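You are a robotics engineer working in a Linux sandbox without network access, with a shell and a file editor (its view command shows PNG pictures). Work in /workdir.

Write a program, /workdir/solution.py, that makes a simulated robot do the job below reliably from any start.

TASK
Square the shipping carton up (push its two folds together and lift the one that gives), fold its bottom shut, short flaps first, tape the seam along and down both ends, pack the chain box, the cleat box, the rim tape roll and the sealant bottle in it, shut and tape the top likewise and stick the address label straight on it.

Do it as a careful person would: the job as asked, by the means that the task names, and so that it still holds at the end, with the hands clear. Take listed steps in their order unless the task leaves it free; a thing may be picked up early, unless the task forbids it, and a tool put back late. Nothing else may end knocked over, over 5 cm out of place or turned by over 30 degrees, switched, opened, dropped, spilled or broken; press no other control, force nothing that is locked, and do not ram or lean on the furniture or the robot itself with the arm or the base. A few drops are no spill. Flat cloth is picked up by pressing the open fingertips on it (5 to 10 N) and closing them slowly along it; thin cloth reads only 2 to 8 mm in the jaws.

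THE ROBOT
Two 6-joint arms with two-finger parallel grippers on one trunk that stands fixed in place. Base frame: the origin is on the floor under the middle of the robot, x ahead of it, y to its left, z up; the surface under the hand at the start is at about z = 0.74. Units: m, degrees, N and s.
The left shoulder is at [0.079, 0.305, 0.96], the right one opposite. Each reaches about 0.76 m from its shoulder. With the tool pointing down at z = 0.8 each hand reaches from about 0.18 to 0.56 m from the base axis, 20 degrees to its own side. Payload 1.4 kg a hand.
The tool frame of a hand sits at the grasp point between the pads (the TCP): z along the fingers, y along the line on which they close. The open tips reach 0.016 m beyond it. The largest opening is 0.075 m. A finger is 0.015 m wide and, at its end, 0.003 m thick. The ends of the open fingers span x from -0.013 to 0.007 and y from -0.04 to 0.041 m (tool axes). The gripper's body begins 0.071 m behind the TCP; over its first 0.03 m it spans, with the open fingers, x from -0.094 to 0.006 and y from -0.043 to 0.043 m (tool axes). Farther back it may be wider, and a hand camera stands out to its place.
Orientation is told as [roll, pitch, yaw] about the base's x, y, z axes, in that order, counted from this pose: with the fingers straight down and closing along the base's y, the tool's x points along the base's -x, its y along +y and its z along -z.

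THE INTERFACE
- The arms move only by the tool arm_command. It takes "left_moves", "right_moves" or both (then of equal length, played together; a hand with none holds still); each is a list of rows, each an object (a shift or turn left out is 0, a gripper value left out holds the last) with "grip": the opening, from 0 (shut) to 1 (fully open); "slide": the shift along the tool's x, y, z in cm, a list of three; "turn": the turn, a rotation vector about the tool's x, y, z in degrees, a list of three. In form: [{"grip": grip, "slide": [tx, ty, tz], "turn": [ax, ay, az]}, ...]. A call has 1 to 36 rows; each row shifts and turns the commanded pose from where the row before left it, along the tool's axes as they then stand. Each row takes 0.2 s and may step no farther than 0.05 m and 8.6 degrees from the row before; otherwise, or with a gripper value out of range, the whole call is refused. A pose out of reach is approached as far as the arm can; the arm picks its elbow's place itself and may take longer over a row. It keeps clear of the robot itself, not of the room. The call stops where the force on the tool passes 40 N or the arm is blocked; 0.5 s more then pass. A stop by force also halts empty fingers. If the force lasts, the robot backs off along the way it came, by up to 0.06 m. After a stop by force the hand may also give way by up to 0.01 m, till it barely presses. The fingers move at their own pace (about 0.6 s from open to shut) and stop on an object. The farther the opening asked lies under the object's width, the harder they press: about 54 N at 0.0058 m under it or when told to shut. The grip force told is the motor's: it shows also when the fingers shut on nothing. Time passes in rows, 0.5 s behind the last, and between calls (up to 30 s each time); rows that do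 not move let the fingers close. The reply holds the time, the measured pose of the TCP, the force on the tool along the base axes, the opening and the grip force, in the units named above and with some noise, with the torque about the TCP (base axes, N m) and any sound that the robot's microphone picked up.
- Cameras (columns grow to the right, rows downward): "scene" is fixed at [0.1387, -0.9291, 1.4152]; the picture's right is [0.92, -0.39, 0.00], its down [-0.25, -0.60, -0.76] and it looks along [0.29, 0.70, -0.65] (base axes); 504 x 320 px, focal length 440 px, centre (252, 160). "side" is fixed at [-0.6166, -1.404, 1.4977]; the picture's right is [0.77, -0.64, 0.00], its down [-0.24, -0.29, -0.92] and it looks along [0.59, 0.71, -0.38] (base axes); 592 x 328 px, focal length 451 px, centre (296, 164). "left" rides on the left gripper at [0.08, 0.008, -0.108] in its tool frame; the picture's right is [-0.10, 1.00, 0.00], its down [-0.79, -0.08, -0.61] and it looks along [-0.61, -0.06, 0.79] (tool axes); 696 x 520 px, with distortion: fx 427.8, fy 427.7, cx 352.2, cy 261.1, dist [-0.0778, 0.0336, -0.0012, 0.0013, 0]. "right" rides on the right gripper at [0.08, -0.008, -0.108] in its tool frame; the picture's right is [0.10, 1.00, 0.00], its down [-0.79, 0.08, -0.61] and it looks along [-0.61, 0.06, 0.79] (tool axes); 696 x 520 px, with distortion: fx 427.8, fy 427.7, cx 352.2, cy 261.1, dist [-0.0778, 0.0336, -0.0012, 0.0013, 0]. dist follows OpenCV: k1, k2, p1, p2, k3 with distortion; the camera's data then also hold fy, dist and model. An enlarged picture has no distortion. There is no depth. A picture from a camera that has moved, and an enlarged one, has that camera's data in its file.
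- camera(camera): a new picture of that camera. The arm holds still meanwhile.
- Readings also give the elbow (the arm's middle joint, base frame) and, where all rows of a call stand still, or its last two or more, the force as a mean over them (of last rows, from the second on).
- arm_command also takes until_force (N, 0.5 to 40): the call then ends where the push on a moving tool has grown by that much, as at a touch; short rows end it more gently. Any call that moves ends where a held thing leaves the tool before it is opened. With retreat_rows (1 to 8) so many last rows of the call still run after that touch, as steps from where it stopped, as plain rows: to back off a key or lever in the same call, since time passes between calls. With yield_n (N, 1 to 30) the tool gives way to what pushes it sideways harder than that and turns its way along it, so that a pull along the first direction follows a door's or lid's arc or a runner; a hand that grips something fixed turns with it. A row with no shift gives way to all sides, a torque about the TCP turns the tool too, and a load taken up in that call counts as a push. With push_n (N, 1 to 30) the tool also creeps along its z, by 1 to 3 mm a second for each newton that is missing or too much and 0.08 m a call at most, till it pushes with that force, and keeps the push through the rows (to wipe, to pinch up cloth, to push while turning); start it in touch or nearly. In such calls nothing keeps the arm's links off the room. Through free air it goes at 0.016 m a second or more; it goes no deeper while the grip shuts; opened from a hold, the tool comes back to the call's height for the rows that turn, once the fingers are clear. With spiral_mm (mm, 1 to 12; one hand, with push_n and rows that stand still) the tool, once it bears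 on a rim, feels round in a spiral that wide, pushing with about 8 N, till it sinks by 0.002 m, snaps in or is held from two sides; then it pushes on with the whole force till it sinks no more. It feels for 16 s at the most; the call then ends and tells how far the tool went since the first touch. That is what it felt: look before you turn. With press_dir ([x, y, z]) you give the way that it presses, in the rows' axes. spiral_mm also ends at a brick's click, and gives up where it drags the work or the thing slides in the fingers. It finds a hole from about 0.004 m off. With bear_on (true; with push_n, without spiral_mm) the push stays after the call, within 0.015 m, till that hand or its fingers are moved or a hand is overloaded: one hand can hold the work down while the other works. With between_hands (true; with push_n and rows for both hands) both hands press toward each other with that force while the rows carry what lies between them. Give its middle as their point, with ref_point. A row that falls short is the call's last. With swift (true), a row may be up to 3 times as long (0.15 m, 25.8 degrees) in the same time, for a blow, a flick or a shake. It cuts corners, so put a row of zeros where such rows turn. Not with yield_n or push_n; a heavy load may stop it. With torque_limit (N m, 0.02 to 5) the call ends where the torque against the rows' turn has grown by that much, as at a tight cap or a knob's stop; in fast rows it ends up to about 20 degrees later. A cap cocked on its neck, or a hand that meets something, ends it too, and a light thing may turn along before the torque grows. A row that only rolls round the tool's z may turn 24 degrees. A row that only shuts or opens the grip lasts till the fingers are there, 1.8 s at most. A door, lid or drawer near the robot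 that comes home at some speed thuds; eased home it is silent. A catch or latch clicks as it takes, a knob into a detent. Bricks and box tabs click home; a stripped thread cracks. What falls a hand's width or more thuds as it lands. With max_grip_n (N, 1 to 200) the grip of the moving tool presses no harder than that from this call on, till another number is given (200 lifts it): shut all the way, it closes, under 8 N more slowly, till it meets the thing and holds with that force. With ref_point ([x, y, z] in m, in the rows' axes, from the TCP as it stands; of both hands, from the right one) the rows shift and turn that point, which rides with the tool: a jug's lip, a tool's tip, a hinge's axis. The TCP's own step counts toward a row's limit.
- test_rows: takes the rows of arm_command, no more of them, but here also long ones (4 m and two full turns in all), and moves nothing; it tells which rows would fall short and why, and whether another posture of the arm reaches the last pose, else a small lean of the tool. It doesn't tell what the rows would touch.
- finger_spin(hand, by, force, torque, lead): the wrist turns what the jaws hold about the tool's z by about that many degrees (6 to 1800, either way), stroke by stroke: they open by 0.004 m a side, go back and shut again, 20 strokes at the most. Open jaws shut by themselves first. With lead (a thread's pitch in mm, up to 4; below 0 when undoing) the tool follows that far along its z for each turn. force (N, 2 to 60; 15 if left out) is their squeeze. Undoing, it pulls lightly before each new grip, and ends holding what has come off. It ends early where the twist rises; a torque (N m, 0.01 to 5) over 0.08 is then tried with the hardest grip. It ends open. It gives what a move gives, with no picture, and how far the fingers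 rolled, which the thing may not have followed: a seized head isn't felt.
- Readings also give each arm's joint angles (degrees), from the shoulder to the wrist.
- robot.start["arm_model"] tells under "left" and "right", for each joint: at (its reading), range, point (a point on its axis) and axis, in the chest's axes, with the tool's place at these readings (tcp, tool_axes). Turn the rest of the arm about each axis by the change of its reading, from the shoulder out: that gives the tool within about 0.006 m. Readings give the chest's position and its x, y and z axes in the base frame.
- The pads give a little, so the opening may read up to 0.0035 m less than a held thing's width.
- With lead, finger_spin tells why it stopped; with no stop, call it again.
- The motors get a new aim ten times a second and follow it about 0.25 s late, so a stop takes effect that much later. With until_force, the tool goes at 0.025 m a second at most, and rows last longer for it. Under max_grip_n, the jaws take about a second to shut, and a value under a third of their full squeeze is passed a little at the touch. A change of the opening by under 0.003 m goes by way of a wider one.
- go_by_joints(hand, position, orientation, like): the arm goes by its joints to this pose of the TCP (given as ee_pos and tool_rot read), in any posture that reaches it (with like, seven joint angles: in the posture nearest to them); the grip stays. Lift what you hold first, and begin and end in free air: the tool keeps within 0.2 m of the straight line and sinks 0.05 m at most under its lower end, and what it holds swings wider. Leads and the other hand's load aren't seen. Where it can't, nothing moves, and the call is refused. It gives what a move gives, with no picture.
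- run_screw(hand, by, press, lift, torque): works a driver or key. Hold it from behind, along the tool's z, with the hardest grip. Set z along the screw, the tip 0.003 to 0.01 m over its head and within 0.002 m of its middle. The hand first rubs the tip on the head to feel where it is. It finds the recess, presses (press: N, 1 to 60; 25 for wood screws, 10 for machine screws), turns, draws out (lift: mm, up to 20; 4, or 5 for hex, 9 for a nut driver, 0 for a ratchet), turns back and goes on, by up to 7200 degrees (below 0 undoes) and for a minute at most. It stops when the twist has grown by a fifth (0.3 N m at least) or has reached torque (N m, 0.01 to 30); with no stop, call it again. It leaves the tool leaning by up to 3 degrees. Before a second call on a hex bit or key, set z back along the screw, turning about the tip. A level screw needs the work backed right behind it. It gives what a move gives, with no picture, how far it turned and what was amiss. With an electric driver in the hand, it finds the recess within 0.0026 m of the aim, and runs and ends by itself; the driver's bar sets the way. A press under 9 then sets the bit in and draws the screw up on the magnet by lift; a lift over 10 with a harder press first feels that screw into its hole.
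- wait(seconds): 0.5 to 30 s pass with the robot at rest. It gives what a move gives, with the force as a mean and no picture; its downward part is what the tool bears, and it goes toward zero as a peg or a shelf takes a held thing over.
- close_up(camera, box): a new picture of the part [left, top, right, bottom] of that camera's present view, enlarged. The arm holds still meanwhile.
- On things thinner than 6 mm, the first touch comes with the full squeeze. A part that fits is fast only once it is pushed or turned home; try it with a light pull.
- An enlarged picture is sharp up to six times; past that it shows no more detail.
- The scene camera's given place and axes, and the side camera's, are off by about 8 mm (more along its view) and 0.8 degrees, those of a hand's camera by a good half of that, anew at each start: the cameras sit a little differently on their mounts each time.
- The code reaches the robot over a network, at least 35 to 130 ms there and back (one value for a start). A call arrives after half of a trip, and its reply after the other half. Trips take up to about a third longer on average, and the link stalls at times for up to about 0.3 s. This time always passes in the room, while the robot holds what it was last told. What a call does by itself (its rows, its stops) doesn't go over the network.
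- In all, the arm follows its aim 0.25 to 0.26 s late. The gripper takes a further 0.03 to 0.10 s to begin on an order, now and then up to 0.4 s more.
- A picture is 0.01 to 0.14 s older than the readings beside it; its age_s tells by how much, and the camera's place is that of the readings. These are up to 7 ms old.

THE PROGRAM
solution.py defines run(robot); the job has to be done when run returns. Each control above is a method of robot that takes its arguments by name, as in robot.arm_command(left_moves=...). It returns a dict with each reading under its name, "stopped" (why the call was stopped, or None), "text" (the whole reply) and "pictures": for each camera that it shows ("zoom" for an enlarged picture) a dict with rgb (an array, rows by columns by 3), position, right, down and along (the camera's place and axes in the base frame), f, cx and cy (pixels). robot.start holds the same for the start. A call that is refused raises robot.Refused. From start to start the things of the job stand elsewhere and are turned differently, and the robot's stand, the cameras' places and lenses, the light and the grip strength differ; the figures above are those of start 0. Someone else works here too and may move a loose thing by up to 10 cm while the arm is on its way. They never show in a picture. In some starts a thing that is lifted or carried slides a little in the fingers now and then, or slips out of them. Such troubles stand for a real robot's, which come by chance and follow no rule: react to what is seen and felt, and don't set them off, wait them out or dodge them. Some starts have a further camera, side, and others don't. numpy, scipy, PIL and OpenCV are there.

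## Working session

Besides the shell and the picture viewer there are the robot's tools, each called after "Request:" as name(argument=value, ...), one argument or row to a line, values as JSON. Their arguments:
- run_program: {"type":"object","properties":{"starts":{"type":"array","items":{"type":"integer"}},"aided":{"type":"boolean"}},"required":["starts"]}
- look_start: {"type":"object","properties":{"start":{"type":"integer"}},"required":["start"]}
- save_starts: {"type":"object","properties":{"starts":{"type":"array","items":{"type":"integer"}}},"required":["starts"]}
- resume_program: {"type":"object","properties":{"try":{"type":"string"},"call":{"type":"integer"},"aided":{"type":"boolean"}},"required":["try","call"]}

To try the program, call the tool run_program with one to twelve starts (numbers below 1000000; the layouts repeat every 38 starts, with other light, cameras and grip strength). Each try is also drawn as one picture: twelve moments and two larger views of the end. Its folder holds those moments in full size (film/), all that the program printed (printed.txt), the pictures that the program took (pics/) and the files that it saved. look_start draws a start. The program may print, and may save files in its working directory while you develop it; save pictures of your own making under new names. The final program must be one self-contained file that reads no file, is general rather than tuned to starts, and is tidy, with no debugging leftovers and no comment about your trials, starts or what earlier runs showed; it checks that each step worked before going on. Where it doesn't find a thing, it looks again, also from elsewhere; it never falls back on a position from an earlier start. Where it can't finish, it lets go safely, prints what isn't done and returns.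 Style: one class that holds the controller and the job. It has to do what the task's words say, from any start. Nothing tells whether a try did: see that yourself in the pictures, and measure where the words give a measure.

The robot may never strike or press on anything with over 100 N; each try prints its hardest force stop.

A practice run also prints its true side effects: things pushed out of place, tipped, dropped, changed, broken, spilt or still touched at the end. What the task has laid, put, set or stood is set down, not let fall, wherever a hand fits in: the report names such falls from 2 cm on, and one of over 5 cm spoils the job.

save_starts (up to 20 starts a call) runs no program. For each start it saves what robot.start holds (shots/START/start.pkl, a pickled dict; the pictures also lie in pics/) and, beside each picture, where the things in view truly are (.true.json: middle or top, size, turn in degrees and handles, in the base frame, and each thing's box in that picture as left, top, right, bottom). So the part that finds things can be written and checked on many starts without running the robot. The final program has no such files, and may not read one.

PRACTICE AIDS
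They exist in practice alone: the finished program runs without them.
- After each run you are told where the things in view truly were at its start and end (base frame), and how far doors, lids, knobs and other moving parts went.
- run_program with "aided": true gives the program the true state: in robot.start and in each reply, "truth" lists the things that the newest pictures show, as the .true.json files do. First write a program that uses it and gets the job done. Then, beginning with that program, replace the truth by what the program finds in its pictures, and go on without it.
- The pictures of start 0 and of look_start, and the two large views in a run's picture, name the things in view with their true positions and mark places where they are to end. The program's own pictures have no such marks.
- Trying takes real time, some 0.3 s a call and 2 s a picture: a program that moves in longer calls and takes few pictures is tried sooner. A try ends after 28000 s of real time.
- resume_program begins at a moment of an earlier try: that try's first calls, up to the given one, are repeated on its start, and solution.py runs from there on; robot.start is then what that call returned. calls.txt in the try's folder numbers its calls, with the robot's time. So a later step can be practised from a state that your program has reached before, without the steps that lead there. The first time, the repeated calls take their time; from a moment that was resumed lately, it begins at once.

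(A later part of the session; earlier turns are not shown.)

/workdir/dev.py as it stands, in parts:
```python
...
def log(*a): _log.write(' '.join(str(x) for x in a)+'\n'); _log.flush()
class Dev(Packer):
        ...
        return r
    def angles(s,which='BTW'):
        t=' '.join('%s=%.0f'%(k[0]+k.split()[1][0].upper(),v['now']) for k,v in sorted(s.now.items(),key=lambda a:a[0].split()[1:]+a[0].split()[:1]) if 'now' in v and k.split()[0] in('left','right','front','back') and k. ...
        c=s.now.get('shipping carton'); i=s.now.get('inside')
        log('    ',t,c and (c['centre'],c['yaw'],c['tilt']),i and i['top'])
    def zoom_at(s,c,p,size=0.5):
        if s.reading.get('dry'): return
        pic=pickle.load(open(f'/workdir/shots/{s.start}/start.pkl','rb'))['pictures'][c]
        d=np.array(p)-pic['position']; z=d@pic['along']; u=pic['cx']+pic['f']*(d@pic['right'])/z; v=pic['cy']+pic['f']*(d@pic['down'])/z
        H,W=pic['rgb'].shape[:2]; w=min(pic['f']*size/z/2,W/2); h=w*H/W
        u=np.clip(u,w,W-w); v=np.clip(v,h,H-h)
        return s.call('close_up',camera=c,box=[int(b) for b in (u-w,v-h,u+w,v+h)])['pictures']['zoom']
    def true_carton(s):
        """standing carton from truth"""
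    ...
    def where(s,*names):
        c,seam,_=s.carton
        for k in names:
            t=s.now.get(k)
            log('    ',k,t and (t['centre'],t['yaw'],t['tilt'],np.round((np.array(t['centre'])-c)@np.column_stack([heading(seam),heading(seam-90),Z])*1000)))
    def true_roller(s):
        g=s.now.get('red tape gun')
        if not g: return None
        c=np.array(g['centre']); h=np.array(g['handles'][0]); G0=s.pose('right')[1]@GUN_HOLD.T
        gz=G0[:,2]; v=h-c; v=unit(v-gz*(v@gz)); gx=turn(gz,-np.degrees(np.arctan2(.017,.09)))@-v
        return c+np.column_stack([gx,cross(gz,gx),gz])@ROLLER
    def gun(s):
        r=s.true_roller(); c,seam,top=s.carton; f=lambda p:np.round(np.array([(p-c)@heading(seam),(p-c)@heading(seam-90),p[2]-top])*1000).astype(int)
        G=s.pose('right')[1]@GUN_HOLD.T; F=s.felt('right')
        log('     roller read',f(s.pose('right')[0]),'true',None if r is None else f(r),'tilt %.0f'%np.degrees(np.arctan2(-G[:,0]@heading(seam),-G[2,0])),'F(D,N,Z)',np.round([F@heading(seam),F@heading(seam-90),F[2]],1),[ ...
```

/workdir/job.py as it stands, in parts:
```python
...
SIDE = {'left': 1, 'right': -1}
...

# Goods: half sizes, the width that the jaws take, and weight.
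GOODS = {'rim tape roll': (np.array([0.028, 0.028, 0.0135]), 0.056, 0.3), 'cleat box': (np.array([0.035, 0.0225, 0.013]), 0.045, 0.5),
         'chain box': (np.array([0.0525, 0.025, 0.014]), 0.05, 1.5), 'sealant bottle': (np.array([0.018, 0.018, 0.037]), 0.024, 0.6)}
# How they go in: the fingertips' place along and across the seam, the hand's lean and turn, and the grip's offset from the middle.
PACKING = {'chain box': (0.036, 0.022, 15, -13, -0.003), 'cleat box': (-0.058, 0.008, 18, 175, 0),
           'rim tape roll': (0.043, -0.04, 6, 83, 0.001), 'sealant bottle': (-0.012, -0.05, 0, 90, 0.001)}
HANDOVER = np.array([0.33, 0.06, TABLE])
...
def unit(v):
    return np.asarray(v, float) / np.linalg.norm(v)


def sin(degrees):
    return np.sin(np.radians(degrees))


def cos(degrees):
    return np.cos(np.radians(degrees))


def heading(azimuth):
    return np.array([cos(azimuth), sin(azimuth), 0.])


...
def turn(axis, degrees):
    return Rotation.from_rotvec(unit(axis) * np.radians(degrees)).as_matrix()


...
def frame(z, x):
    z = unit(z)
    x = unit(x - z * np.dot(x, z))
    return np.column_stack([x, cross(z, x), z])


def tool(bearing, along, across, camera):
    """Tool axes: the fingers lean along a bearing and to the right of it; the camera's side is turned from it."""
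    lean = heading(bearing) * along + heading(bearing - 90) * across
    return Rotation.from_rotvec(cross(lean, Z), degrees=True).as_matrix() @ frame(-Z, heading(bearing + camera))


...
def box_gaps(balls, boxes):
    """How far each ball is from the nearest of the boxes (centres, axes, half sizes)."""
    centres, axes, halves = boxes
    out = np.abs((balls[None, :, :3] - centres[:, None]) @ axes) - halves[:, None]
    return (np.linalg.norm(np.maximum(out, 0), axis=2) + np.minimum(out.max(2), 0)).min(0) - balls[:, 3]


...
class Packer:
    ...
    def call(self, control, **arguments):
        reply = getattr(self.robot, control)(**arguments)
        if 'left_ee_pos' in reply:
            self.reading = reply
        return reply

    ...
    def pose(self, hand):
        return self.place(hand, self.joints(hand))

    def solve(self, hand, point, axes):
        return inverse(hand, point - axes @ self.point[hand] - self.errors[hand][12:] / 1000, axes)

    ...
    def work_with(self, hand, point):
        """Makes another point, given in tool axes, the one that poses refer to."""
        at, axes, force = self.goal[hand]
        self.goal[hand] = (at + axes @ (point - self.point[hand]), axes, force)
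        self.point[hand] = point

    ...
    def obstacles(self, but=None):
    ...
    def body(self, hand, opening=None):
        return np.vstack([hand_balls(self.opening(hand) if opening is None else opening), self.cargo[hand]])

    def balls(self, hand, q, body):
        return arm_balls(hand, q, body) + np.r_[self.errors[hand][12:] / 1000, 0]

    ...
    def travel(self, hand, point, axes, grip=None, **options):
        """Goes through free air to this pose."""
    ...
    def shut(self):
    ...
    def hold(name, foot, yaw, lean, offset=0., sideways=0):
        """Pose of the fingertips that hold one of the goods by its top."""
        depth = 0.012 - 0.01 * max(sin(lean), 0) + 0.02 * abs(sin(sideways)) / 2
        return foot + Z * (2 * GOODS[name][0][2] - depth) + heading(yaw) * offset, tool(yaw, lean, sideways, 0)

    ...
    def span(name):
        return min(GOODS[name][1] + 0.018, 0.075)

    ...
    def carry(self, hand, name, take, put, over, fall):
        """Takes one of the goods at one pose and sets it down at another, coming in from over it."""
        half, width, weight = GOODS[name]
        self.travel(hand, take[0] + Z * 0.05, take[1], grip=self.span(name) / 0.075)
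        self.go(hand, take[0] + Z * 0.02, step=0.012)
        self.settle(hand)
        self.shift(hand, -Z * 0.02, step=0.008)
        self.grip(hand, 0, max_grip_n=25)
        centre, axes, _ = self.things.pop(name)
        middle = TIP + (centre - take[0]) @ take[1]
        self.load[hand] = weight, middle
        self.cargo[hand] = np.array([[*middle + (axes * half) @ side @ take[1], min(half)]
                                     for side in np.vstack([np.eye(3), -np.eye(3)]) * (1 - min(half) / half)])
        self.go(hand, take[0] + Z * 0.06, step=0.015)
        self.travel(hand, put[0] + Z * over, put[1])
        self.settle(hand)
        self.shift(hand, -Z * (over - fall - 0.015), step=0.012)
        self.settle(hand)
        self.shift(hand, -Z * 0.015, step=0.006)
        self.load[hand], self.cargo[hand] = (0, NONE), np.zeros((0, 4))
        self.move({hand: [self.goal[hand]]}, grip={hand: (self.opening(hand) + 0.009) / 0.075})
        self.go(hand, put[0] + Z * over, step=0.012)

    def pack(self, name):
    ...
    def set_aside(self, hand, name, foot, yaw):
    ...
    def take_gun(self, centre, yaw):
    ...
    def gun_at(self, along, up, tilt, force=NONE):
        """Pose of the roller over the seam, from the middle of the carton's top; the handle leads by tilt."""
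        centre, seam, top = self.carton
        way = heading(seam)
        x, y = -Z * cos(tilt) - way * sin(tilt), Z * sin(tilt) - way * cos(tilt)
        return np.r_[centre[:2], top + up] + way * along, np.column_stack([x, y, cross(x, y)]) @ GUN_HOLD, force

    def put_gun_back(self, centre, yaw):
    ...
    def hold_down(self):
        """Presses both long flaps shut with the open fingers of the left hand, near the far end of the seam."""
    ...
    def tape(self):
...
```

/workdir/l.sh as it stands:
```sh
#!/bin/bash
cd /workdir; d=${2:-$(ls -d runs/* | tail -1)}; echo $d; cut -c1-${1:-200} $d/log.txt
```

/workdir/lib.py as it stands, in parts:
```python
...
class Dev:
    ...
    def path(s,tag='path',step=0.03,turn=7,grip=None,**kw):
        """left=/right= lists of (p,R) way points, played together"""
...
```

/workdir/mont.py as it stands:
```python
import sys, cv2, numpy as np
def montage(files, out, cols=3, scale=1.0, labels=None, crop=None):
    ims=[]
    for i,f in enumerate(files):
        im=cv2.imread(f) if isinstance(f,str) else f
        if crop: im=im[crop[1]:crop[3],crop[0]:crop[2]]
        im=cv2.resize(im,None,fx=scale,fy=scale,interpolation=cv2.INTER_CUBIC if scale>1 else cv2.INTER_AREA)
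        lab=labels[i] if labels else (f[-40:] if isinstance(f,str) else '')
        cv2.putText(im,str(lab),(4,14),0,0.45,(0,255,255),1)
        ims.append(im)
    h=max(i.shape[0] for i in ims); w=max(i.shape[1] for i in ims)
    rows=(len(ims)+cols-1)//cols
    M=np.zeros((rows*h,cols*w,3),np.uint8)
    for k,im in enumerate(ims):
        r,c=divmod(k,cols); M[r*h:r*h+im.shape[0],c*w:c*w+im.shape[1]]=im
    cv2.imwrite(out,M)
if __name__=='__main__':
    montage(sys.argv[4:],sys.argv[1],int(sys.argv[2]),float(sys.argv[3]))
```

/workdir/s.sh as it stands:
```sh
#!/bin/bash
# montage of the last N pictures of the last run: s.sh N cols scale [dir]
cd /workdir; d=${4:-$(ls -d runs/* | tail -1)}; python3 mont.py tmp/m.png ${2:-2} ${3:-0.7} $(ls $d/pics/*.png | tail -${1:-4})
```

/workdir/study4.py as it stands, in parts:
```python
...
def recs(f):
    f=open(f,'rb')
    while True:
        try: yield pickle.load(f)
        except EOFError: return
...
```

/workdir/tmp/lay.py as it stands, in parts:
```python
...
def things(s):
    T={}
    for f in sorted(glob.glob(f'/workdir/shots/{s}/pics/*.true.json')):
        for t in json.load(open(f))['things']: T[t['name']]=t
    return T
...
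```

```bash
cd /workdir; ./l.sh 170; ./s.sh 2 2 0.9
```

```text
runs/057_start37
resumed 316.6 316.7
     sealant bottle ([0.331, 0.298, 0.777], -70.0, 0, array([380., 256.,  37.]))
   !! margin 8 left [-13   1  99  80  90 -13]
     chain box ([0.336, 0.058, 0.771], -35.0, 18, array([201.,  96.,  31.]))
[186 387s] carry:521 |r [0.331 0.059 0.81 ] e[-3 -1 2] a0 F[1 0 -1] w68
[187 388s] carry:522 |r [0.33 0.059 0.781] e[-3 0 2] a0 F[1 0 -1] w68
[188 389s] carry:523 |r [0.334 0.059 0.779] e[0 -1 0] a1 F[1 0 -1] w68
[189 390s] carry:524 |r [0.334 0.061 0.759] e[0 1 0] a1 F[1 0 -1] w68
[191 393s] carry:531 |r [0.332 0.055 0.813] e[-2 -5 -5] a1 F[-1 0 2] w55
[193 404s] carry:532 |r [0.393 -0.115 0.949] e[-1 -1 -3] a1 F[0 0 2] w53
[194 404s] carry:533 |r [0.394 -0.115 0.95 ] e[-1 -1 -1] a1 F[0 0 2] w53
[195 405s] carry:533 |r [0.394 -0.114 0.952] e[0 0 0] a0 F[0 0 1] w53
[196 408s] carry:534 |r [0.397 -0.114 0.814] e[3 0 5] a1 F[0 1 0] w53
[197 409s] carry:535 |r [0.395 -0.114 0.81 ] e[1 0 0] a1 F[0 1 0] w53
[198 410s] carry:536 |r [0.394 -0.114 0.795] e[-1 0 0] a1 F[0 1 0] w53
[199 411s] carry:538 |r [0.394 -0.113 0.794] e[0 0 0] a1 F[0 1 0] w62
[200 415s] carry:539 |r [0.393 -0.115 0.949] e[-2 -1 -3] a0 F[0 0 0] w62
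     chain box ([0.391, -0.11, 0.761], 121.0, 0, array([41., 22., 21.]))
     bT=1 fT=1 lT=1 rT=-0 ([0.457, -0.1, 0.795], -47.0, 90) [0.401, -0.153, 0.748]
   !! margin 8 left [-13   1  99  80  90 -13]
     cleat box ([0.331, 0.062, 0.753], 148.0, 0, array([208.,  95.,  13.]))
[219 453s] carry:521 |r [0.329 0.059 0.809] e[-2 -3 2] a0 F[0 0 -1] w62
[220 454s] carry:522 |r [0.331 0.061 0.781] e[0 -1 4] a1 F[0 0 -1] w62
[221 455s] carry:523 |r [0.33 0.061 0.776] e[-1 -1 -2] a1 F[0 0 -1] w62
[222 456s] carry:524 |r [0.331 0.063 0.756] e[0 1 -1] a1 F[0 0 -1] w62
[224 460s] carry:531 |r [0.328 0.059 0.814] e[-3 -3 -3] a1 F[0 0 1] w45
[225 464s] carry:532 |r [0.445 -0.193 0.948] e[-3 -1 -2] a0 F[0 0 0] w45
[226 465s] carry:533 |r [0.449 -0.191 0.949] e[1 1 -1] a1 F[0 0 1] w45
[227 468s] carry:534 |r [0.451 -0.192 0.812] e[2 0 4] a1 F[0 0 0] w45
[228 469s] carry:535 |r [0.449 -0.192 0.808] e[0 0 0] a0 F[0 0 -1] w45
[229 470s] carry:536 |r [0.45 -0.191 0.794] e[1 1 1] a1 F[1 0 -1] w45
[230 471s] carry:538 |r [0.45 -0.191 0.793] e[1 1 0] a1 F[0 0 -1] w54
[231 474s] carry:539 |r [0.446 -0.194 0.948] e[-2 -2 -2] a0 F[0 0 1] w54
     cleat box ([0.449, -0.191, 0.76], 129.0, 0, array([-58.,   9.,  20.]))
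     bT=1 fT=1 lT=2 rT=-0 ([0.457, -0.102, 0.795], -47.0, 90) [0.401, -0.154, 0.748]
   !! margin 4 left [ 9 39 32 78 46 65]
   !! margin 8 left [-13   1  99  80  90 -13]
     rim tape roll ([0.332, 0.06, 0.753], 131.0, 0, array([206.,  95.,  13.]))
[252 531s] carry:521 |r [0.332 0.058 0.809] e[-1 -1 3] a1 F[0 0 -1] w74
[253 532s] carry:522 |r [0.332 0.06 0.779] e[-1 1 3] a1 F[0 0 -1] w74
[254 533s] carry:523 |r [0.332 0.06 0.776] e[-1 0 0] a0 F[1 0 -1] w74
[255 534s] carry:524 |r [0.333 0.06 0.756] e[0 0 0] a0 F[1 0 -1] w74
[257 538s] carry:531 |r [0.332 0.057 0.813] e[-1 -2 -3] a1 F[0 0 1] w55
[258 544s] carry:532 |r [0.342 -0.151 0.949] e[-2 0 0] a0 F[0 0 0] w55
   !! margin 6 right [30 23 81 82 91 -6]
[259 544s] carry:533 |r [0.345 -0.151 0.95 ] e[0 0 1] a1 F[0 0 0] w55
   !! margin 6 right [30 23 81 82 91 -6]
[260 547s] carry:534 |r [0.345 -0.151 0.811] e[1 0 4] a1 F[0 0 -2] w55
[261 548s] carry:535 |r [0.345 -0.151 0.807] e[1 0 0] a1 F[0 0 -2] w55
[262 549s] carry:536 |r [0.344 -0.152 0.791] e[0 -1 -1] a0 F[0 0 -1] w55
[263 550s] carry:538 |r [0.345 -0.152 0.791] e[0 -1 -1] a0 F[0 0 -1] w64
[264 554s] carry:539 |r [0.343 -0.153 0.947] e[-1 -2 -2] a0 F[0 0 1] w64
   !! margin 6 right [30 23 81 82 91 -6]
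     rim tape roll ([0.347, -0.15, 0.761], 18.0, 0, array([ 42., -38.,  21.]))
     bT=1 fT=1 lT=-0 rT=-0 ([0.457, -0.102, 0.795], -47.0, 90) [0.4, -0.154, 0.748]
   !! margin 6 right [28 23 81 82 91 -7]
[273 576s] carry:531 |l [0.332 0.296 0.861] e[0 0 0] a0 F[-1 0 -1] w0
   !! margin 8 left [-13   1  99  80  90 -13]
     sealant bottle ([0.327, 0.297, 0.777], -58.0, 0, array([382., 253.,  37.]))
```

View /workdir/runs/057_start37/film.png

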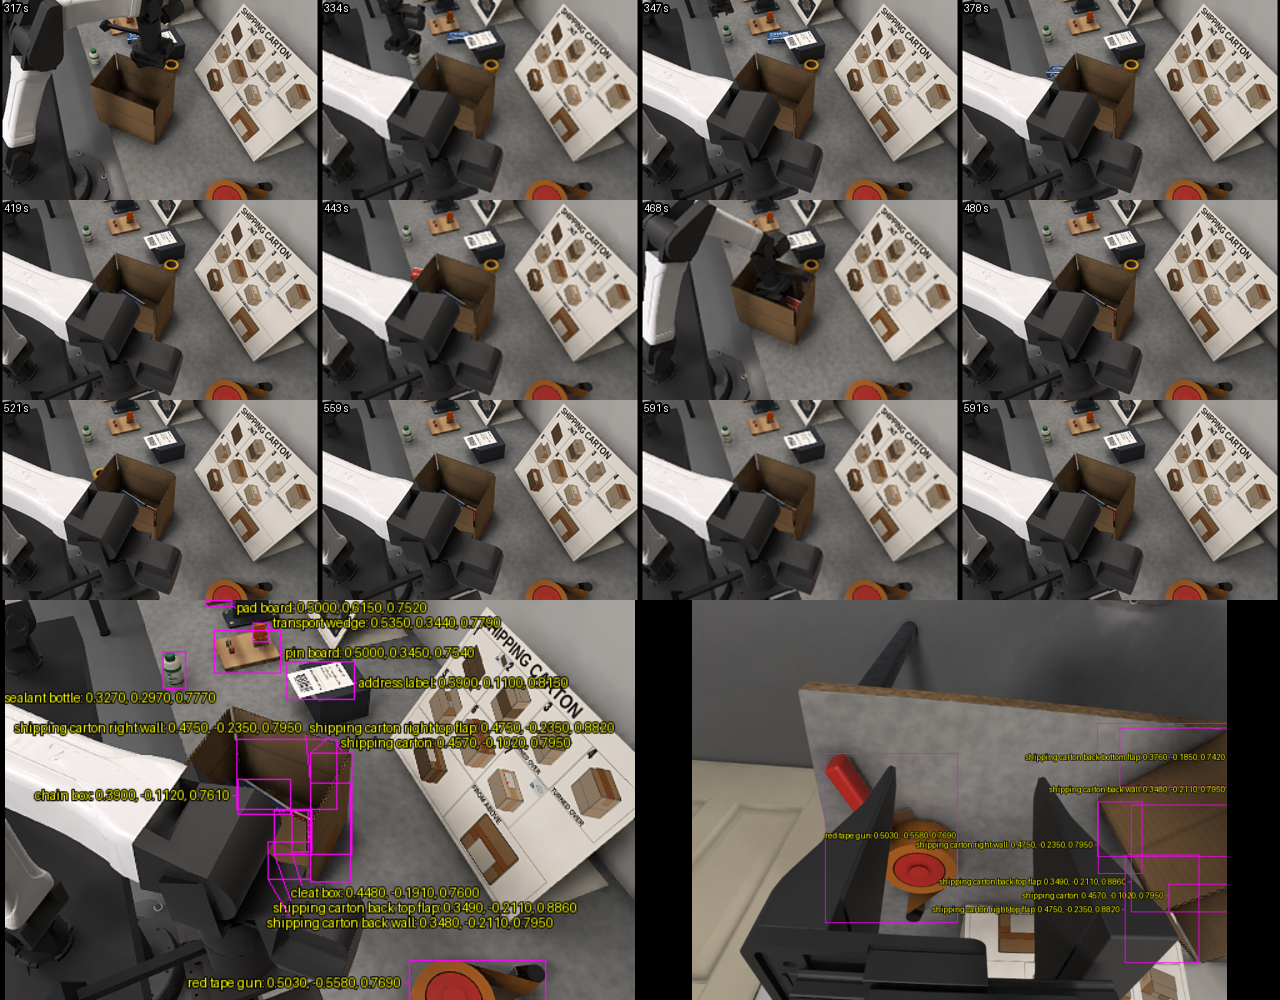

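```bash
cd /workdir; sed -n '262,280p' runs/057_start37/calls.txt | cut -c1-120; python3 - <<'E'
s=open('/workdir/job.py').read()
old=s[s.index("# Goods: half sizes"):s.index("# How they go in")]
new="""# Goods: half sizes, weight, and how far under their top the fingertips take them.
GOODS = {'chain box': (np.array([0.0525, 0.025, 0.014]), 2, 0.014), 'cleat box': (np.array([0.035, 0.0225, 0.013]), 0.8, 0.013),
         'rim tape roll': (np.array([0.028, 0.028, 0.0135]), 0.3, 0.013), 'sealant bottle': (np.array([0.018, 0.018, 0.037]), 0.6, 0.032)}
"""
s=s.replace(old,new)
s=s.replace("depth = 0.012 - 0.01","depth = GOODS[name][2] - 0.01")
s=s.replace("return min(GOODS[name][1] + 0.018, 0.075)","return min(2 * GOODS[name][0][1] + 0.018, 0.075)")
s=s.replace("half, width, weight = GOODS[name]","half, weight, _ = GOODS[name]")
s=s.replace("(-0.012, -0.05, 0, 90, 0.001)","(-0.012, -0.048, 3, 88, 0.001)")
open('/workdir/job.py','w').write(s)
E
cat > solution.py <<'E'
import sys; sys.path.insert(0,'/workdir')
from dev import *
import job
def run(robot):
    d=Dev(robot,37,'057_start37'); d.quiet=True
    rest={'right':(np.array([.05,-.58,.98]),tool(-90,0,0,180)),'left':(np.array([.3,.36,.98]),tool(0,0,0,180))}
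    name='sealant bottle'
    d.travel('right',*rest['right'])
    d.set_aside('left',name,HANDOVER,325); d.travel('left',*rest['left']); d.where(name)
    d.call('camera',camera='scene'); d.things[name]=(np.array(d.truth[name]['centre']),turn(Z,d.truth[name]['yaw']),GOODS[name][0])
    d.pack(name); d.where(name); d.angles('T'); d.travel('right',*rest['right'])
    d.zoom_at('scene',d.carton[0]+Z*.1,.4); d.where(*GOODS); d.true_carton()
    d.angles=lambda w='',a=d.angles:a('T')
    d.shut(); d.angles(); d.where(*GOODS); d.true_carton()
    d.travel('right',*rest['right']); d.zoom_at('scene',d.carton[0]+Z*.1,.4)
    d.take_gun(np.array([.509,-.576,.769]),10); d.hold_down(); d.angles()
    d.travel('right',*d.gun_at(-.145,-.05,15)[:2]); d.call('camera',camera='scene'); d.gun()
E
```

```text
262 493.4 s arm_command
263 495.0 s arm_command
264 496.3 s arm_command
265 505.1 s arm_command
266 510.4 s arm_command
267 511.2 s arm_command
268 513.0 s arm_command
269 514.2 s arm_command
270 515.5 s arm_command
271 517.0 s arm_command
272 520.8 s arm_command
273 520.9 s camera
274 529.4 s arm_command
275 530.9 s arm_command
276 532.1 s arm_command
277 533.0 s arm_command
278 534.2 s arm_command
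279 536.2 s arm_command
280 537.5 s arm_command
```

```bash
cd /workdir; sed -n '286,300p' runs/057_start37/calls.txt | cut -c1-120; grep -n "resume" -A12 dev.py | head -30
```

```text
286 550.3 s arm_command
287 553.7 s arm_command
288 559.3 s arm_command
289 559.4 s camera
290 567.4 s arm_command
291 568.6 s arm_command
292 569.3 s arm_command
293 570.5 s arm_command
294 572.4 s arm_command
295 574.5 s arm_command
296 576.0 s wait
297 579.4 s arm_command
298 580.2 s arm_command
299 581.5 s arm_command
300 582.3 s arm_command
8:    def __init__(s,robot,start=None,resume=None,**kw):
9-        s.truth={}; s.now={}; s.t0=time.time(); s.n=0; s.start=start; s.depth=0
10-        super().__init__(robot)
11:        if resume:
12-            best=None
13:            with open(f'/workdir/runs/{resume}/rec.pkl','rb') as f:
14-                while True:
15-                    try: r=pickle.load(f)
16-                    except EOFError: break
17-                    if r['t']<=robot.start.get('t',1e9)+0.3: best=r
18:            log('resumed',best['t'],robot.start.get('t'))
19-            if 'cmd' in best:
20-                s.sent=best['cmd']; s.truth=best['truth']; s.calib()
21-                s.goal={h:(g[0]+g[1]@TIP,g[1],g[2]) for h,g in best['goal'].items()}
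22-            else: s.__dict__.update({k:v for k,v in best.items() if k not in('t','reading','t0')})
23-        elif start is not None and kw.get('calib',True): s.calib()
24-        s.take(robot.start)
25-    def calib(s):
26-        s.errors={h:np.array(v) for h,v in pickle.load(open('/workdir/tmp/calib.pkl','rb'))[s.start].items() if h in HANDS}
27-        s.goal={h:(*s.pose(h),NONE) for h in HANDS}
28-    def take(s,r):
29-        if 'truth' in r:
30-            s.now={t['name'].replace('shipping carton ',''):t for t in r['truth']}; s.truth.update(s.now)
```

Request:
resume_program(
  try="057_start37",
  call=289,
  aided=true,
)

```text
start 37: the program crashed; ended at 628 s after 31 calls; force stops 0; side effects: chain box was let fall 3 cm into its place; cleat box was let fall 3 cm into its place; picture: runs/058_start37/film.png
truly, at the start (base frame, m): shipping carton middle [0.515, -0.165, 0.742], turned -90.0 degrees; chain box middle [0.539, 0.225, 0.754], turned -13.0 degrees; shipping carton inside top [0.468, -0.165, 0.818], turned -90.0 degrees; cleat box middle [0.376, 0.013, 0.753], turned -174.0 degrees; rim tape roll middle [0.598, -0.029, 0.753], turned -8.0 degrees; sealant bottle middle [0.329, 0.147, 0.777], turned -115.0 degrees; address label middle [0.59, 0.11, 0.815], turned -90.0 degrees; shipping carton front bottom flap middle [0.424, -0.165, 0.742], turned to 0.0 degrees (shut 90.0, open 0.0); shipping carton left bottom flap middle [0.428, -0.135, 0.748], turned to 0.0 degrees (shut 90.0, open 0.0); shipping carton back bottom flap middle [0.424, -0.315, 0.751], turned to 0.0 degrees (shut 90.0, open 0.0); shipping carton right bottom flap middle [0.428, -0.345, 0.744], turned to -0.0 degrees (shut 90.0, open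 0.0); shipping carton left wall middle [0.515, -0.135, 0.748], turned to 2.0 degrees (shut 90.0, open 0.0); shipping carton back wall middle [0.515, -0.315, 0.751], turned to 178.0 degrees (shut 90.0, open 0.0); shipping carton right wall middle [0.515, -0.345, 0.744], turned to 2.0 degrees (shut 90.0, open 0.0); pad pin middle [0.465, 0.348, 0.766], turned 14.0 degrees; shipping carton left top flap middle [0.602, -0.135, 0.748], turned to 0.0 degrees (shut 90.0, open 0.0)
truly, at the end (base frame, m): shipping carton middle [0.459, -0.102, 0.795], turned -48.0 degrees; chain box middle [0.394, -0.111, 0.761], turned 121.0 degrees; cleat box middle [0.448, -0.192, 0.76], turned 128.0 degrees; sealant bottle middle [0.33, 0.059, 0.777], turned -95.0 degrees; address label middle [0.59, 0.11, 0.815], turned -90.0 degrees; shipping carton left top flap middle [0.332, -0.077, 0.882], turned to -0.8 degrees (shut 90.0, open 0.0); shipping carton left wall middle [0.332, -0.077, 0.795], turned to 87.4 degrees (shut 90.0, open 0.0); shipping carton front top flap middle [0.458, -0.102, 0.886], turned to 0.7 degrees (shut 90.0, open 0.0); shipping carton back top flap middle [0.35, -0.21, 0.886], turned to 0.9 degrees (shut 90.0, open 0.0); shipping carton left bottom flap middle [0.359, -0.104, 0.746], turned to 89.9 degrees (shut 90.0, open 0.0); shipping carton back wall middle [0.35, -0.21, 0.795], turned to 92.6 degrees (shut 90.0, open 0.0); shipping carton front bottom flap middle [0.431, -0.127, 0.742], turned to 90.2 degrees (shut 90.0, open 0.0); shipping carton right top flap middle [0.477, -0.235, 0.882], turned to -0.0 degrees (shut 90.0, open 0.0); shipping carton right bottom flap middle [0.45, -0.208, 0.746], turned to 89.9 degrees (shut 90.0, open 0.0); shipping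 carton right wall middle [0.476, -0.235, 0.795], turned to 87.4 degrees (shut 90.0, open 0.0); label feeder middle [0.616, 0.11, 0.777], turned -90.0 degrees
truly, parts that move: shipping carton front bottom flap turns from 90 (shut) to 0 (open) degrees: 0 at the start, 0 to 90.2 on the way, 90.2 at the end; shipping carton left bottom flap turns from 90 (shut) to 0 (open) degrees: 0 at the start, 0 to 89.9 on the way, 89.9 at the end; shipping carton back bottom flap turns from 90 (shut) to 0 (open) degrees: 0 at the start, 0 to 90.1 on the way, 90.1 at the end; shipping carton right bottom flap turns from 90 (shut) to 0 (open) degrees: -0 at the start, -0 to 89.9 on the way, 89.9 at the end; shipping carton left wall turns from 90 (shut) to 0 (open) degrees: 2 at the start, 2 to 87.4 on the way, 87.4 at the end; shipping carton back wall turns from 90 (shut) to 0 (open) degrees: 178 at the start, 92.6 to 178 on the way, 92.6 at the end; shipping carton right wall turns from 90 (shut) to 0 (open) degrees: 2 at the start, 2 to 87.4 on the way, 87.4 at the end; shipping carton left top flap turns from 90 (shut) to 0 (open) degrees: 0 at the start, -0.8 to 1.2 on the way, -0.8 at the end
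Traceback (most recent call last):
  File "solution.py", line 14, in run
    d.shut(); d.angles(); d.where(*GOODS); d.true_carton()
    ~~~~~~^^
  File "/workdir/job.py", line 483, in shut
    self.travel(hand, *self.on_flap(hand, False, 0, away=0.022)[:2], grip=0, max_grip_n=200)
    ~~~~~~~~~~~^^^^^^^^^^^^^^^^^^^^^^^^^^^^^^^^^^^^^^^^^^^^^^^^^^^^^^^^^^^^^^^^^^^^^^^^^^^^^
  File "/workdir/job.py", line 396, in travel
    return self.move({hand: [self.place(hand, q) for q in way[::-2][::-1]]}, step=0.045, swing=8,
           ~~~~~~~~~^^^^^^^^^^^^^^^^^^^^^^^^^^^^^^^^^^^^^^^^^^^^^^^^^^^^^^^^^^^^^^^^^^^^^^^^^^^^^
  File "/workdir/dev.py", line 52, in move
    s.worst=(99,); s.trail=0; r=super().move(ways,*a,**kw); s.save()
                                ~~~~~~~~~~~~^^^^^^^^^^^^^^
  File "/workdir/job.py", line 292, in move
    if self.call('arm_command', **moves, **options)['stopped']:
       ~~~~~~~~~^^^^^^^^^^^^^^^^^^^^^^^^^^^^^^^^^^^
  File "/workdir/dev.py", line 35, in call
    r=super().call(control,**kw); s.n+=1; s.take(r); s.save(); return r
                                                     ~~~~~~^^
  File "/workdir/dev.py", line 33, in save
    with open('rec.pkl','ab') as f: pickle.dump(dict({k:v for k,v in s.__dict__.items() if k not in('robot','reading','now')},t=s.reading['t']),f)
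                                    ~~~~~~~~~~~^^^^^^^^^^^^^^^^^^^^^^^^^^^^^^^^^^^^^^^^^^^^^^^^^^^^^^^^^^^^^^^^^^^^^^^^^^^^^^^^^^^^^^^^^^^^^^^^^^^
AttributeError: Can't get local object 'run.<locals>.<lambda>'
```

```bash
cd /workdir; ./l.sh 170; ./s.sh 4 2 0.9
```

```text
runs/058_start37
resumed 553.7 558.5
   !! margin 6 right [28 23 81 82 91 -6]
   !! margin 8 left [-13   1  99  80  90 -13]
     sealant bottle ([0.33, 0.059, 0.777], -95.0, 0, array([206.,  93.,  37.]))
   !! margin 8 right [-91  12  88  80  89  -3]
   !! margin 3 right [ 22  22  76  85  91 -19]
   !! margin 6 right [ 22  22  79  82  91 -19]
   !! margin 3 right [ 22  22  76  85  91 -19]
     sealant bottle ([0.33, 0.059, 0.777], -95.0, 0, array([206.,  93.,  37.]))
     bT=1 fT=1 lT=-1 ([0.459, -0.102, 0.795], -48.0, 90) [0.402, -0.153, 0.748]
   !! margin 3 right [ 20  22  76  85  91 -19]
     chain box ([0.394, -0.111, 0.761], 121.0, 0, array([38., 23., 21.]))
     cleat box ([0.448, -0.192, 0.76], 128.0, 0, array([-58.,   8.,  20.]))
     rim tape roll ([0.35, -0.148, 0.761], 17.0, 0, array([ 41., -34.,  21.]))
     sealant bottle ([0.33, 0.059, 0.777], -95.0, 0, array([206.,  93.,  37.]))
carton [ 0.402 -0.153  0.795] 132.0 0.8480000000000001
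```

```bash
cd /workdir; python3 - <<'E'
s=open('dev.py').read()
a=s.index("        if resume:"); b=s.index("        elif start is not None")
s=s[:a]+"""        if resume:
            name,call=resume; recs=[]
            with open(f'/workdir/runs/{name}/rec.pkl','rb') as f:
                while True:
                    try: recs.append(pickle.load(f))
                    except EOFError: break
            off=171-recs[0]['n'] if name.startswith('057') else 0
            best=[r for r in recs if r['n']+off==call][-1]
            log('resumed',best['t'],robot.start.get('t'))
            s.__dict__.update({k:v for k,v in best.items() if k not in('t','reading','t0')}); s.n=call
"""+s[b:]
s=s.replace("    def angles(s,which='BTW'):\n","    watch='BTW'\n    def angles(s,which=None):\n        which=s.watch if which in(None,'BW') else which\n")
open('dev.py','w').write(s)
s=open('solution.py').read()
s=s.replace("'057_start37')","('057_start37',289))").replace("d.angles=lambda w='',a=d.angles:a('T')","d.watch='T'")
open('solution.py','w').write(s)
E
```

```text
(no output)
```

Request:
resume_program(
  try="057_start37",
  call=289,
  aided=true,
)

```text
start 37: the program ran to its end; ended at 778 s after 95 calls; force stops 0; side effects: carton back top is still touched; carton front top is still touched; pk gun is still touched; chain box was let fall 3 cm into its place; cleat box was let fall 3 cm into its place; picture: runs/059_start37/film.png
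truly, at the start (base frame, m): shipping carton middle [0.515, -0.165, 0.742], turned -90.0 degrees; chain box middle [0.539, 0.225, 0.754], turned -13.0 degrees; shipping carton inside top [0.468, -0.165, 0.818], turned -90.0 degrees; cleat box middle [0.376, 0.013, 0.753], turned -174.0 degrees; rim tape roll middle [0.598, -0.029, 0.753], turned -8.0 degrees; sealant bottle middle [0.329, 0.147, 0.777], turned -115.0 degrees; address label middle [0.59, 0.11, 0.815], turned -90.0 degrees; shipping carton front bottom flap middle [0.424, -0.165, 0.742], turned to 0.0 degrees (shut 90.0, open 0.0); shipping carton left bottom flap middle [0.428, -0.135, 0.748], turned to 0.0 degrees (shut 90.0, open 0.0); shipping carton back bottom flap middle [0.424, -0.315, 0.751], turned to 0.0 degrees (shut 90.0, open 0.0); shipping carton right bottom flap middle [0.428, -0.345, 0.744], turned to -0.0 degrees (shut 90.0, open 0.0); shipping carton left wall middle [0.515, -0.135, 0.748], turned to 2.0 degrees (shut 90.0, open 0.0); shipping carton back wall middle [0.515, -0.315, 0.751], turned to 178.0 degrees (shut 90.0, open 0.0); shipping carton right wall middle [0.515, -0.345, 0.744], turned to 2.0 degrees (shut 90.0, open 0.0); pad pin middle [0.465, 0.348, 0.766], turned 14.0 degrees; shipping carton left top flap middle [0.602, -0.135, 0.748], turned to 0.0 degrees (shut 90.0, open 0.0)
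truly, at the end (base frame, m): shipping carton middle [0.458, -0.102, 0.795], turned -48.0 degrees; sealant bottle middle [0.374, -0.196, 0.78], turned 151.0 degrees; address label middle [0.59, 0.11, 0.815], turned -90.0 degrees; shipping carton left top flap middle [0.359, -0.104, 0.842], turned to 93.1 degrees (shut 90.0, open 0.0); shipping carton front top flap middle [0.43, -0.128, 0.848], turned to 90.2 degrees (shut 90.0, open 0.0); shipping carton back top flap middle [0.378, -0.185, 0.848], turned to 90.3 degrees (shut 90.0, open 0.0); red tape gun middle [0.506, -0.276, 0.938], turned -44.0 degrees; shipping carton back wall middle [0.349, -0.21, 0.795], turned to 92.6 degrees (shut 90.0, open 0.0); shipping carton right top flap middle [0.449, -0.208, 0.843], turned to 91.4 degrees (shut 90.0, open 0.0); shipping carton right wall middle [0.476, -0.235, 0.795], turned to 87.4 degrees (shut 90.0, open 0.0); carton leaflet middle [0.779, -0.24, 0.873], turned -90.0 degrees; label feeder middle [0.616, 0.11, 0.777], turned -90.0 degrees
truly, parts that move: shipping carton front bottom flap turns from 90 (shut) to 0 (open) degrees: 0 at the start, 0 to 90.2 on the way, 90 at the end; shipping carton left bottom flap turns from 90 (shut) to 0 (open) degrees: 0 at the start, 0 to 89.9 on the way, 89.7 at the end; shipping carton back bottom flap turns from 90 (shut) to 0 (open) degrees: 0 at the start, 0 to 90.1 on the way, 90 at the end; shipping carton right bottom flap turns from 90 (shut) to 0 (open) degrees: -0 at the start, -0 to 89.9 on the way, 89.7 at the end; shipping carton left wall turns from 90 (shut) to 0 (open) degrees: 2 at the start, 2 to 87.4 on the way, 87.4 at the end; shipping carton back wall turns from 90 (shut) to 0 (open) degrees: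 178 at the start, 92.6 to 178 on the way, 92.6 at the end; shipping carton right wall turns from 90 (shut) to 0 (open) degrees: 2 at the start, 2 to 87.4 on the way, 87.4 at the end; shipping carton left top flap turns from 90 (shut) to 0 (open) degrees: 0 at the start, -0.8 to 154 on the way, 93.1 at the end
```

```bash
cd /workdir; ./l.sh 170; ./s.sh 4 2 0.9
```

```text
runs/059_start37
resumed 559.3 558.5
   !! margin 8 right [-94  11  89  80  90  -4]
   !! margin 8 left [-13   1  99  80  90 -13]
     sealant bottle ([0.329, 0.062, 0.777], -99.0, 0, array([209.,  94.,  37.]))
   !! margin 8 right [-92  12  88  80  90  -3]
   !! margin 3 right [ 22  22  76  85  91 -19]
   !! margin 6 right [ 22  22  79  82  91 -19]
   !! margin 3 right [ 22  22  76  85  91 -19]
     sealant bottle ([0.375, -0.195, 0.781], 151.0, 0, array([-10., -48.,  41.]))
     bT=1 fT=1 lT=-1 rT=-0 ([0.459, -0.102, 0.795], -48.0, 90) None
   !! margin 3 right [ 20  22  76  85  91 -19]
     chain box ([0.394, -0.111, 0.761], 121.0, 0, array([38., 23., 21.]))
     cleat box ([0.448, -0.192, 0.76], 128.0, 0, array([-58.,   8.,  20.]))
     rim tape roll None
     sealant bottle ([0.375, -0.195, 0.781], 151.0, 0, array([-10., -48.,  41.]))
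carton [ 0.402 -0.153  0.795] 132.0 0.8480000000000001
     bT=1 fT=1 lT=-0 rT=5 ([0.459, -0.102, 0.795], -48.0, 90) None
     bT=1 fT=1 lT=8 rT=14 ([0.459, -0.102, 0.795], -48.0, 90) None
     bT=1 fT=1 lT=17 rT=24 ([0.459, -0.102, 0.795], -48.0, 90) None
     bT=1 fT=1 lT=26 rT=34 ([0.459, -0.102, 0.795], -48.0, 90) None
     bT=1 fT=1 lT=35 rT=42 ([0.459, -0.102, 0.795], -48.0, 90) None
     bT=1 fT=1 lT=47 rT=51 ([0.459, -0.102, 0.795], -48.0, 90) None
     bT=1 fT=1 lT=61 rT=63 ([0.459, -0.102, 0.795], -48.0, 90) None
     bT=0 fT=0 lT=78 rT=78 ([0.459, -0.102, 0.795], -48.0, 90) None
     bT=0 fT=0 lT=92 rT=91 ([0.459, -0.102, 0.795], -48.0, 90) None
     bT=0 fT=0 lT=105 rT=102 ([0.459, -0.102, 0.795], -48.0, 90) None
     bT=0 fT=0 lT=119 rT=114 ([0.459, -0.102, 0.795], -48.0, 90) None
     bT=0 fT=0 lT=132 rT=124 ([0.459, -0.102, 0.795], -48.0, 90) None
     bT=0 fT=0 lT=146 rT=137 ([0.459, -0.102, 0.795], -48.0, 90) None
     bT=0 fT=0 lT=154 rT=151 ([0.459, -0.102, 0.795], -48.0, 90) None
   !! margin 8 right [ -11  -23  134   34  111 -110]
     bT=0 fT=0 lT=93 rT=93 ([0.459, -0.102, 0.795], -48.0, 90) None
     bT=0 fT=8 lT=93 rT=93 ([0.459, -0.102, 0.795], -48.0, 90) None
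     bT=0 fT=16 lT=93 rT=93 ([0.459, -0.102, 0.795], -48.0, 90) None
     bT=0 fT=18 lT=93 rT=93 ([0.459, -0.102, 0.795], -48.0, 90) None
     bT=0 fT=22 lT=93 rT=93 ([0.459, -0.102, 0.795], -48.0, 90) None
     bT=0 fT=24 lT=93 rT=92 ([0.459, -0.102, 0.795], -48.0, 90) None
     bT=0 fT=29 lT=93 rT=92 ([0.459, -0.102, 0.795], -48.0, 90) None
     bT=0 fT=44 lT=93 rT=92 ([0.459, -0.102, 0.795], -48.0, 90) None
     bT=0 fT=60 lT=93 rT=92 ([0.459, -0.102, 0.795], -48.0, 90) None
     bT=0 fT=73 lT=93 rT=92 ([0.459, -0.102, 0.795], -48.0, 90) None
     bT=0 fT=84 lT=93 rT=92 ([0.459, -0.102, 0.795], -48.0, 90) None
     bT=0 fT=90 lT=93 rT=92 ([0.459, -0.102, 0.795], -48.0, 90) None
     bT=0 fT=53 lT=93 rT=92 ([0.459, -0.102, 0.795], -48.0, 90) None
     bT=6 fT=53 lT=93 rT=92 ([0.459, -0.102, 0.795], -48.0, 90) None
     bT=15 fT=53 lT=93 rT=92 ([0.459, -0.102, 0.795], -48.0, 90) None
     bT=24 fT=53 lT=93 rT=92 ([0.459, -0.102, 0.795], -48.0, 90) None
     bT=35 fT=53 lT=93 rT=92 ([0.459, -0.102, 0.795], -48.0, 90) None
     bT=46 fT=53 lT=93 rT=92 ([0.459, -0.102, 0.795], -48.0, 90) None
     bT=58 fT=53 lT=93 rT=92 ([0.459, -0.102, 0.795], -48.0, 90) None
     bT=71 fT=53 lT=93 rT=92 ([0.459, -0.102, 0.795], -48.0, 90) None
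     bT=84 fT=53 lT=93 rT=92 ([0.458, -0.102, 0.795], -48.0, 90) None
     bT=90 fT=53 lT=93 rT=91 ([0.458, -0.102, 0.795], -48.0, 90) None
     bT=53 fT=53 lT=93 rT=91 ([0.458, -0.102, 0.795], -48.0, 90) None
     chain box ([0.393, -0.111, 0.761], 121.0, 0, array([37., 21., 21.]))
     cleat box ([0.448, -0.193, 0.76], 128.0, 0, array([-60.,   7.,  20.]))
     rim tape roll None
     sealant bottle ([0.374, -0.196, 0.78], 151.0, 0, array([-13., -50.,  40.]))
carton [ 0.404 -0.156  0.795] 132.0 0.8480000000000001
   !! margin 8 right [-94  11  89  80  90  -4]
     bT=90 fT=90 lT=93 rT=91 ([0.458, -0.102, 0.795], -48.0, 90) None
     roller read [-146   -1  -51] true [-143   -4  -60] tilt 15 F(D,N,Z) [-0.1 -0.  -0.2] []
```

```bash
cd /workdir; cat runs/049_start37/solution.py | head -30; grep -n "def look_at" -A22 lib2.py; ls runs/00[1-6]*/pics | head -60
```

```text
import sys; sys.path.insert(0,'/workdir')
from dev import *
import job
def view(d,h,target,az,el,dist,roll=0):
    w=heading(az)*sin(el)-Z*cos(el)
    zc=unit([-.61,-.06*SIDE[h],.79]); xc=np.array([-.1*SIDE[h],1,0]); C=frame(zc,xc)
    W=turn(w,roll)@frame(w,heading(az-90)); R=W@C.T
    cam=np.array([.08,.008*SIDE[h],-.108])
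    return target-w*dist+R@(d.point[h]-cam),R
def run(robot):
    d=Dev(robot,37,'048_start37'); D=heading(136); N=heading(46); c=d.carton[0]+Z*.2
    p,R,F=d.goal['left']; d.go('left',p,R); d.shift('left',Z*.03)
    d.shift('right',Z*.07)
    lying=turn(Z,25); d.travel('right',np.array([.648,-.543,.93]),turn(Z,26)@GUN_HOLD)
    t=d.carton[0]+D*.105+Z*.14
    best=max(((d.solve('left',*view(d,'left',t,az,el,.25,r))[1],az,el,r) for az in range(-90,0,10) for el in (45,55,65) for r in range(0,360,30)))
    log(best); d.travel('left',*view(d,'left',t,best[1],best[2],.25,best[3])); d.call('camera',camera='left')
    d.zoom_at('scene',c-D*.08-Z*.03,.25); d.zoom_at('side',c-D*.08-Z*.03,.25)
    d.zoom_at('side',np.array([.76,-.24,.87]),.3)
87:def look_at(d,h,p,size=0.2,keep=None):
88-    """zoom of the hand camera at a true point"""
89-    from vis import Cam
90-    pic=true_cam(d,h,d.cam(h)); c=Cam(pic); u,v=c.proj(np.array(p)); w=min(pic['f']*size/np.linalg.norm(c.p-p)/2,347); hh=w*520/696
91-    u=np.clip(u,w,696-w); v=np.clip(v,hh,520-hh)
92-    z=true_cam(d,h,d.zoom(h,[u-w,v-hh,u+w,v+hh]))
93-    if keep is not None: keep+= [pic,z]
94-    return z
95-ROLLER=np.array([.1415,-.051,0]); 
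96-def gunR(d,alpha):
97-    a=np.radians(alpha); d=np.asarray(d,float); gx=-np.cos(a)*Z-np.sin(a)*d; gy=-np.cos(a)*d+np.sin(a)*Z
98-    return np.column_stack([gx,gy,np.cross(gx,gy)])
99-def gun_tool(roller,G,hold):
100-    return np.asarray(roller)+G@(hold[0]-ROLLER), G@hold[1]
101-def azv(a): return np.array([np.cos(np.radians(a)),np.sin(np.radians(a)),0])
102-def swing_pts(d,h,p,R,n=12):
103-    o=d.cal[h][12:15]/1000
104-    q0=margin(h,d.goal[h][0]-o,d.goal[h][1])[1]; q1=margin(h,np.array(p)-o,R)[1]
105-    out=[]
106-    for a in np.linspace(0,1,n+1)[1:]:
107-        _,_,pp,RR=chain(h,q0+(q1-q0)*a); out.append((pp+o,RR))
108-    return out
109-def swing(d,h,p,R,**kw): return d.mv('swing',**{h:swing_pts(d,h,p,R)},**kw)
runs/003_start0/pics:
000_left.json
000_left.png
000_right.json
000_right.png
000_scene.json
000_scene.png
000_side.json
000_side.png
001_zoom.json
001_zoom.png
002_zoom.json
002_zoom.png
003_zoom.json
003_zoom.png
004_zoom.json
004_zoom.png
005_zoom.json
005_zoom.png
006_zoom.json
006_zoom.png

runs/004_start0/pics:
000_left.json
000_left.png
000_right.json
000_right.png
000_scene.json
000_scene.png
000_side.json
000_side.png
001_zoom.json
001_zoom.png
002_zoom.json
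002_zoom.png
003_zoom.json
003_zoom.png
004_zoom.json
004_zoom.png
005_zoom.json
005_zoom.png
006_zoom.json
006_zoom.png

runs/005_start37/pics:
000_left.json
000_left.png
000_right.json
000_right.png
000_scene.json
000_scene.png
000_side.json
000_side.png
025_right.json
025_right.png

runs/006_start37/pics:
000_left.json
000_left.png
000_right.json
```

```bash
cd /workdir; cat >> dev.py <<'E'
    def view(s,h,target,dist,azs=range(-180,180,15),els=(30,40,50,60),up=18):
        best=None
        for az in azs:
            for el in els:
                for roll in range(0,360,20):
                    w=heading(az)*sin(el)-Z*cos(el)
                    zc=unit([-.61,-.06*SIDE[h],.79]); xc=np.array([-.1*SIDE[h],1,0]); C=frame(zc,xc); C=C@turn(X,up)
                    R=turn(w,roll)@frame(w,heading(az-90))@C.T
                    p=np.array(target)-w*dist+R@(s.point[h]-np.array([.08,.008*SIDE[h],-.108]))
                    q,m=s.solve(h,p,R)
                    if m>0 and (best is None or m>best[0]) and box_gaps(s.balls(h,q,s.body(h)),s.obstacles()).min()>.02: best=m,p,R,az,el,roll
        log('view',best[0],best[3:]); s.travel(h,best[1],best[2]); return s.call('camera',camera=h)
E
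cat > solution.py <<'E'
import sys; sys.path.insert(0,'/workdir')
from dev import *
import job
def run(robot):
    d=Dev(robot,37,('059_start37',384)); d.quiet=False; d.watch='T'
    rest={'right':(np.array([.05,-.58,.98]),tool(-90,0,0,180)),'left':(np.array([.3,.36,.98]),tool(0,0,0,180))}
    d.call('wait',seconds=.5); d.gun()
    p,R=d.pose('right'); d.work_with('right',d.point['right']+R.T@(d.true_roller()-p))
    d.tape(); d.angles(); d.quiet=True
    d.travel('left',*rest['left'])
    d.put_gun_back(np.array([.509,-.576,.769]),10); d.travel('right',*rest['right'])
    c=d.carton[0]; D=heading(d.carton[1])
    d.zoom_at('scene',c+Z*.08,.3); d.angles()
    d.zoom_at('scene',np.array([.76,-.24,.87]),.3)
    d.view('left',c+D*.105+Z*.08,.25,range(-90,0,10),(45,55,65))
    d.view('left',np.array([.57,.11,.815]),.2,range(-60,0,10),(45,55,65))
    d.view('left',np.array([.55,.11,.815]),.2,range(-90,-50,10),(65,75,80))
E
tail -1 runs/059_start37/calls.txt
```

```text
384 778.1 s camera
```

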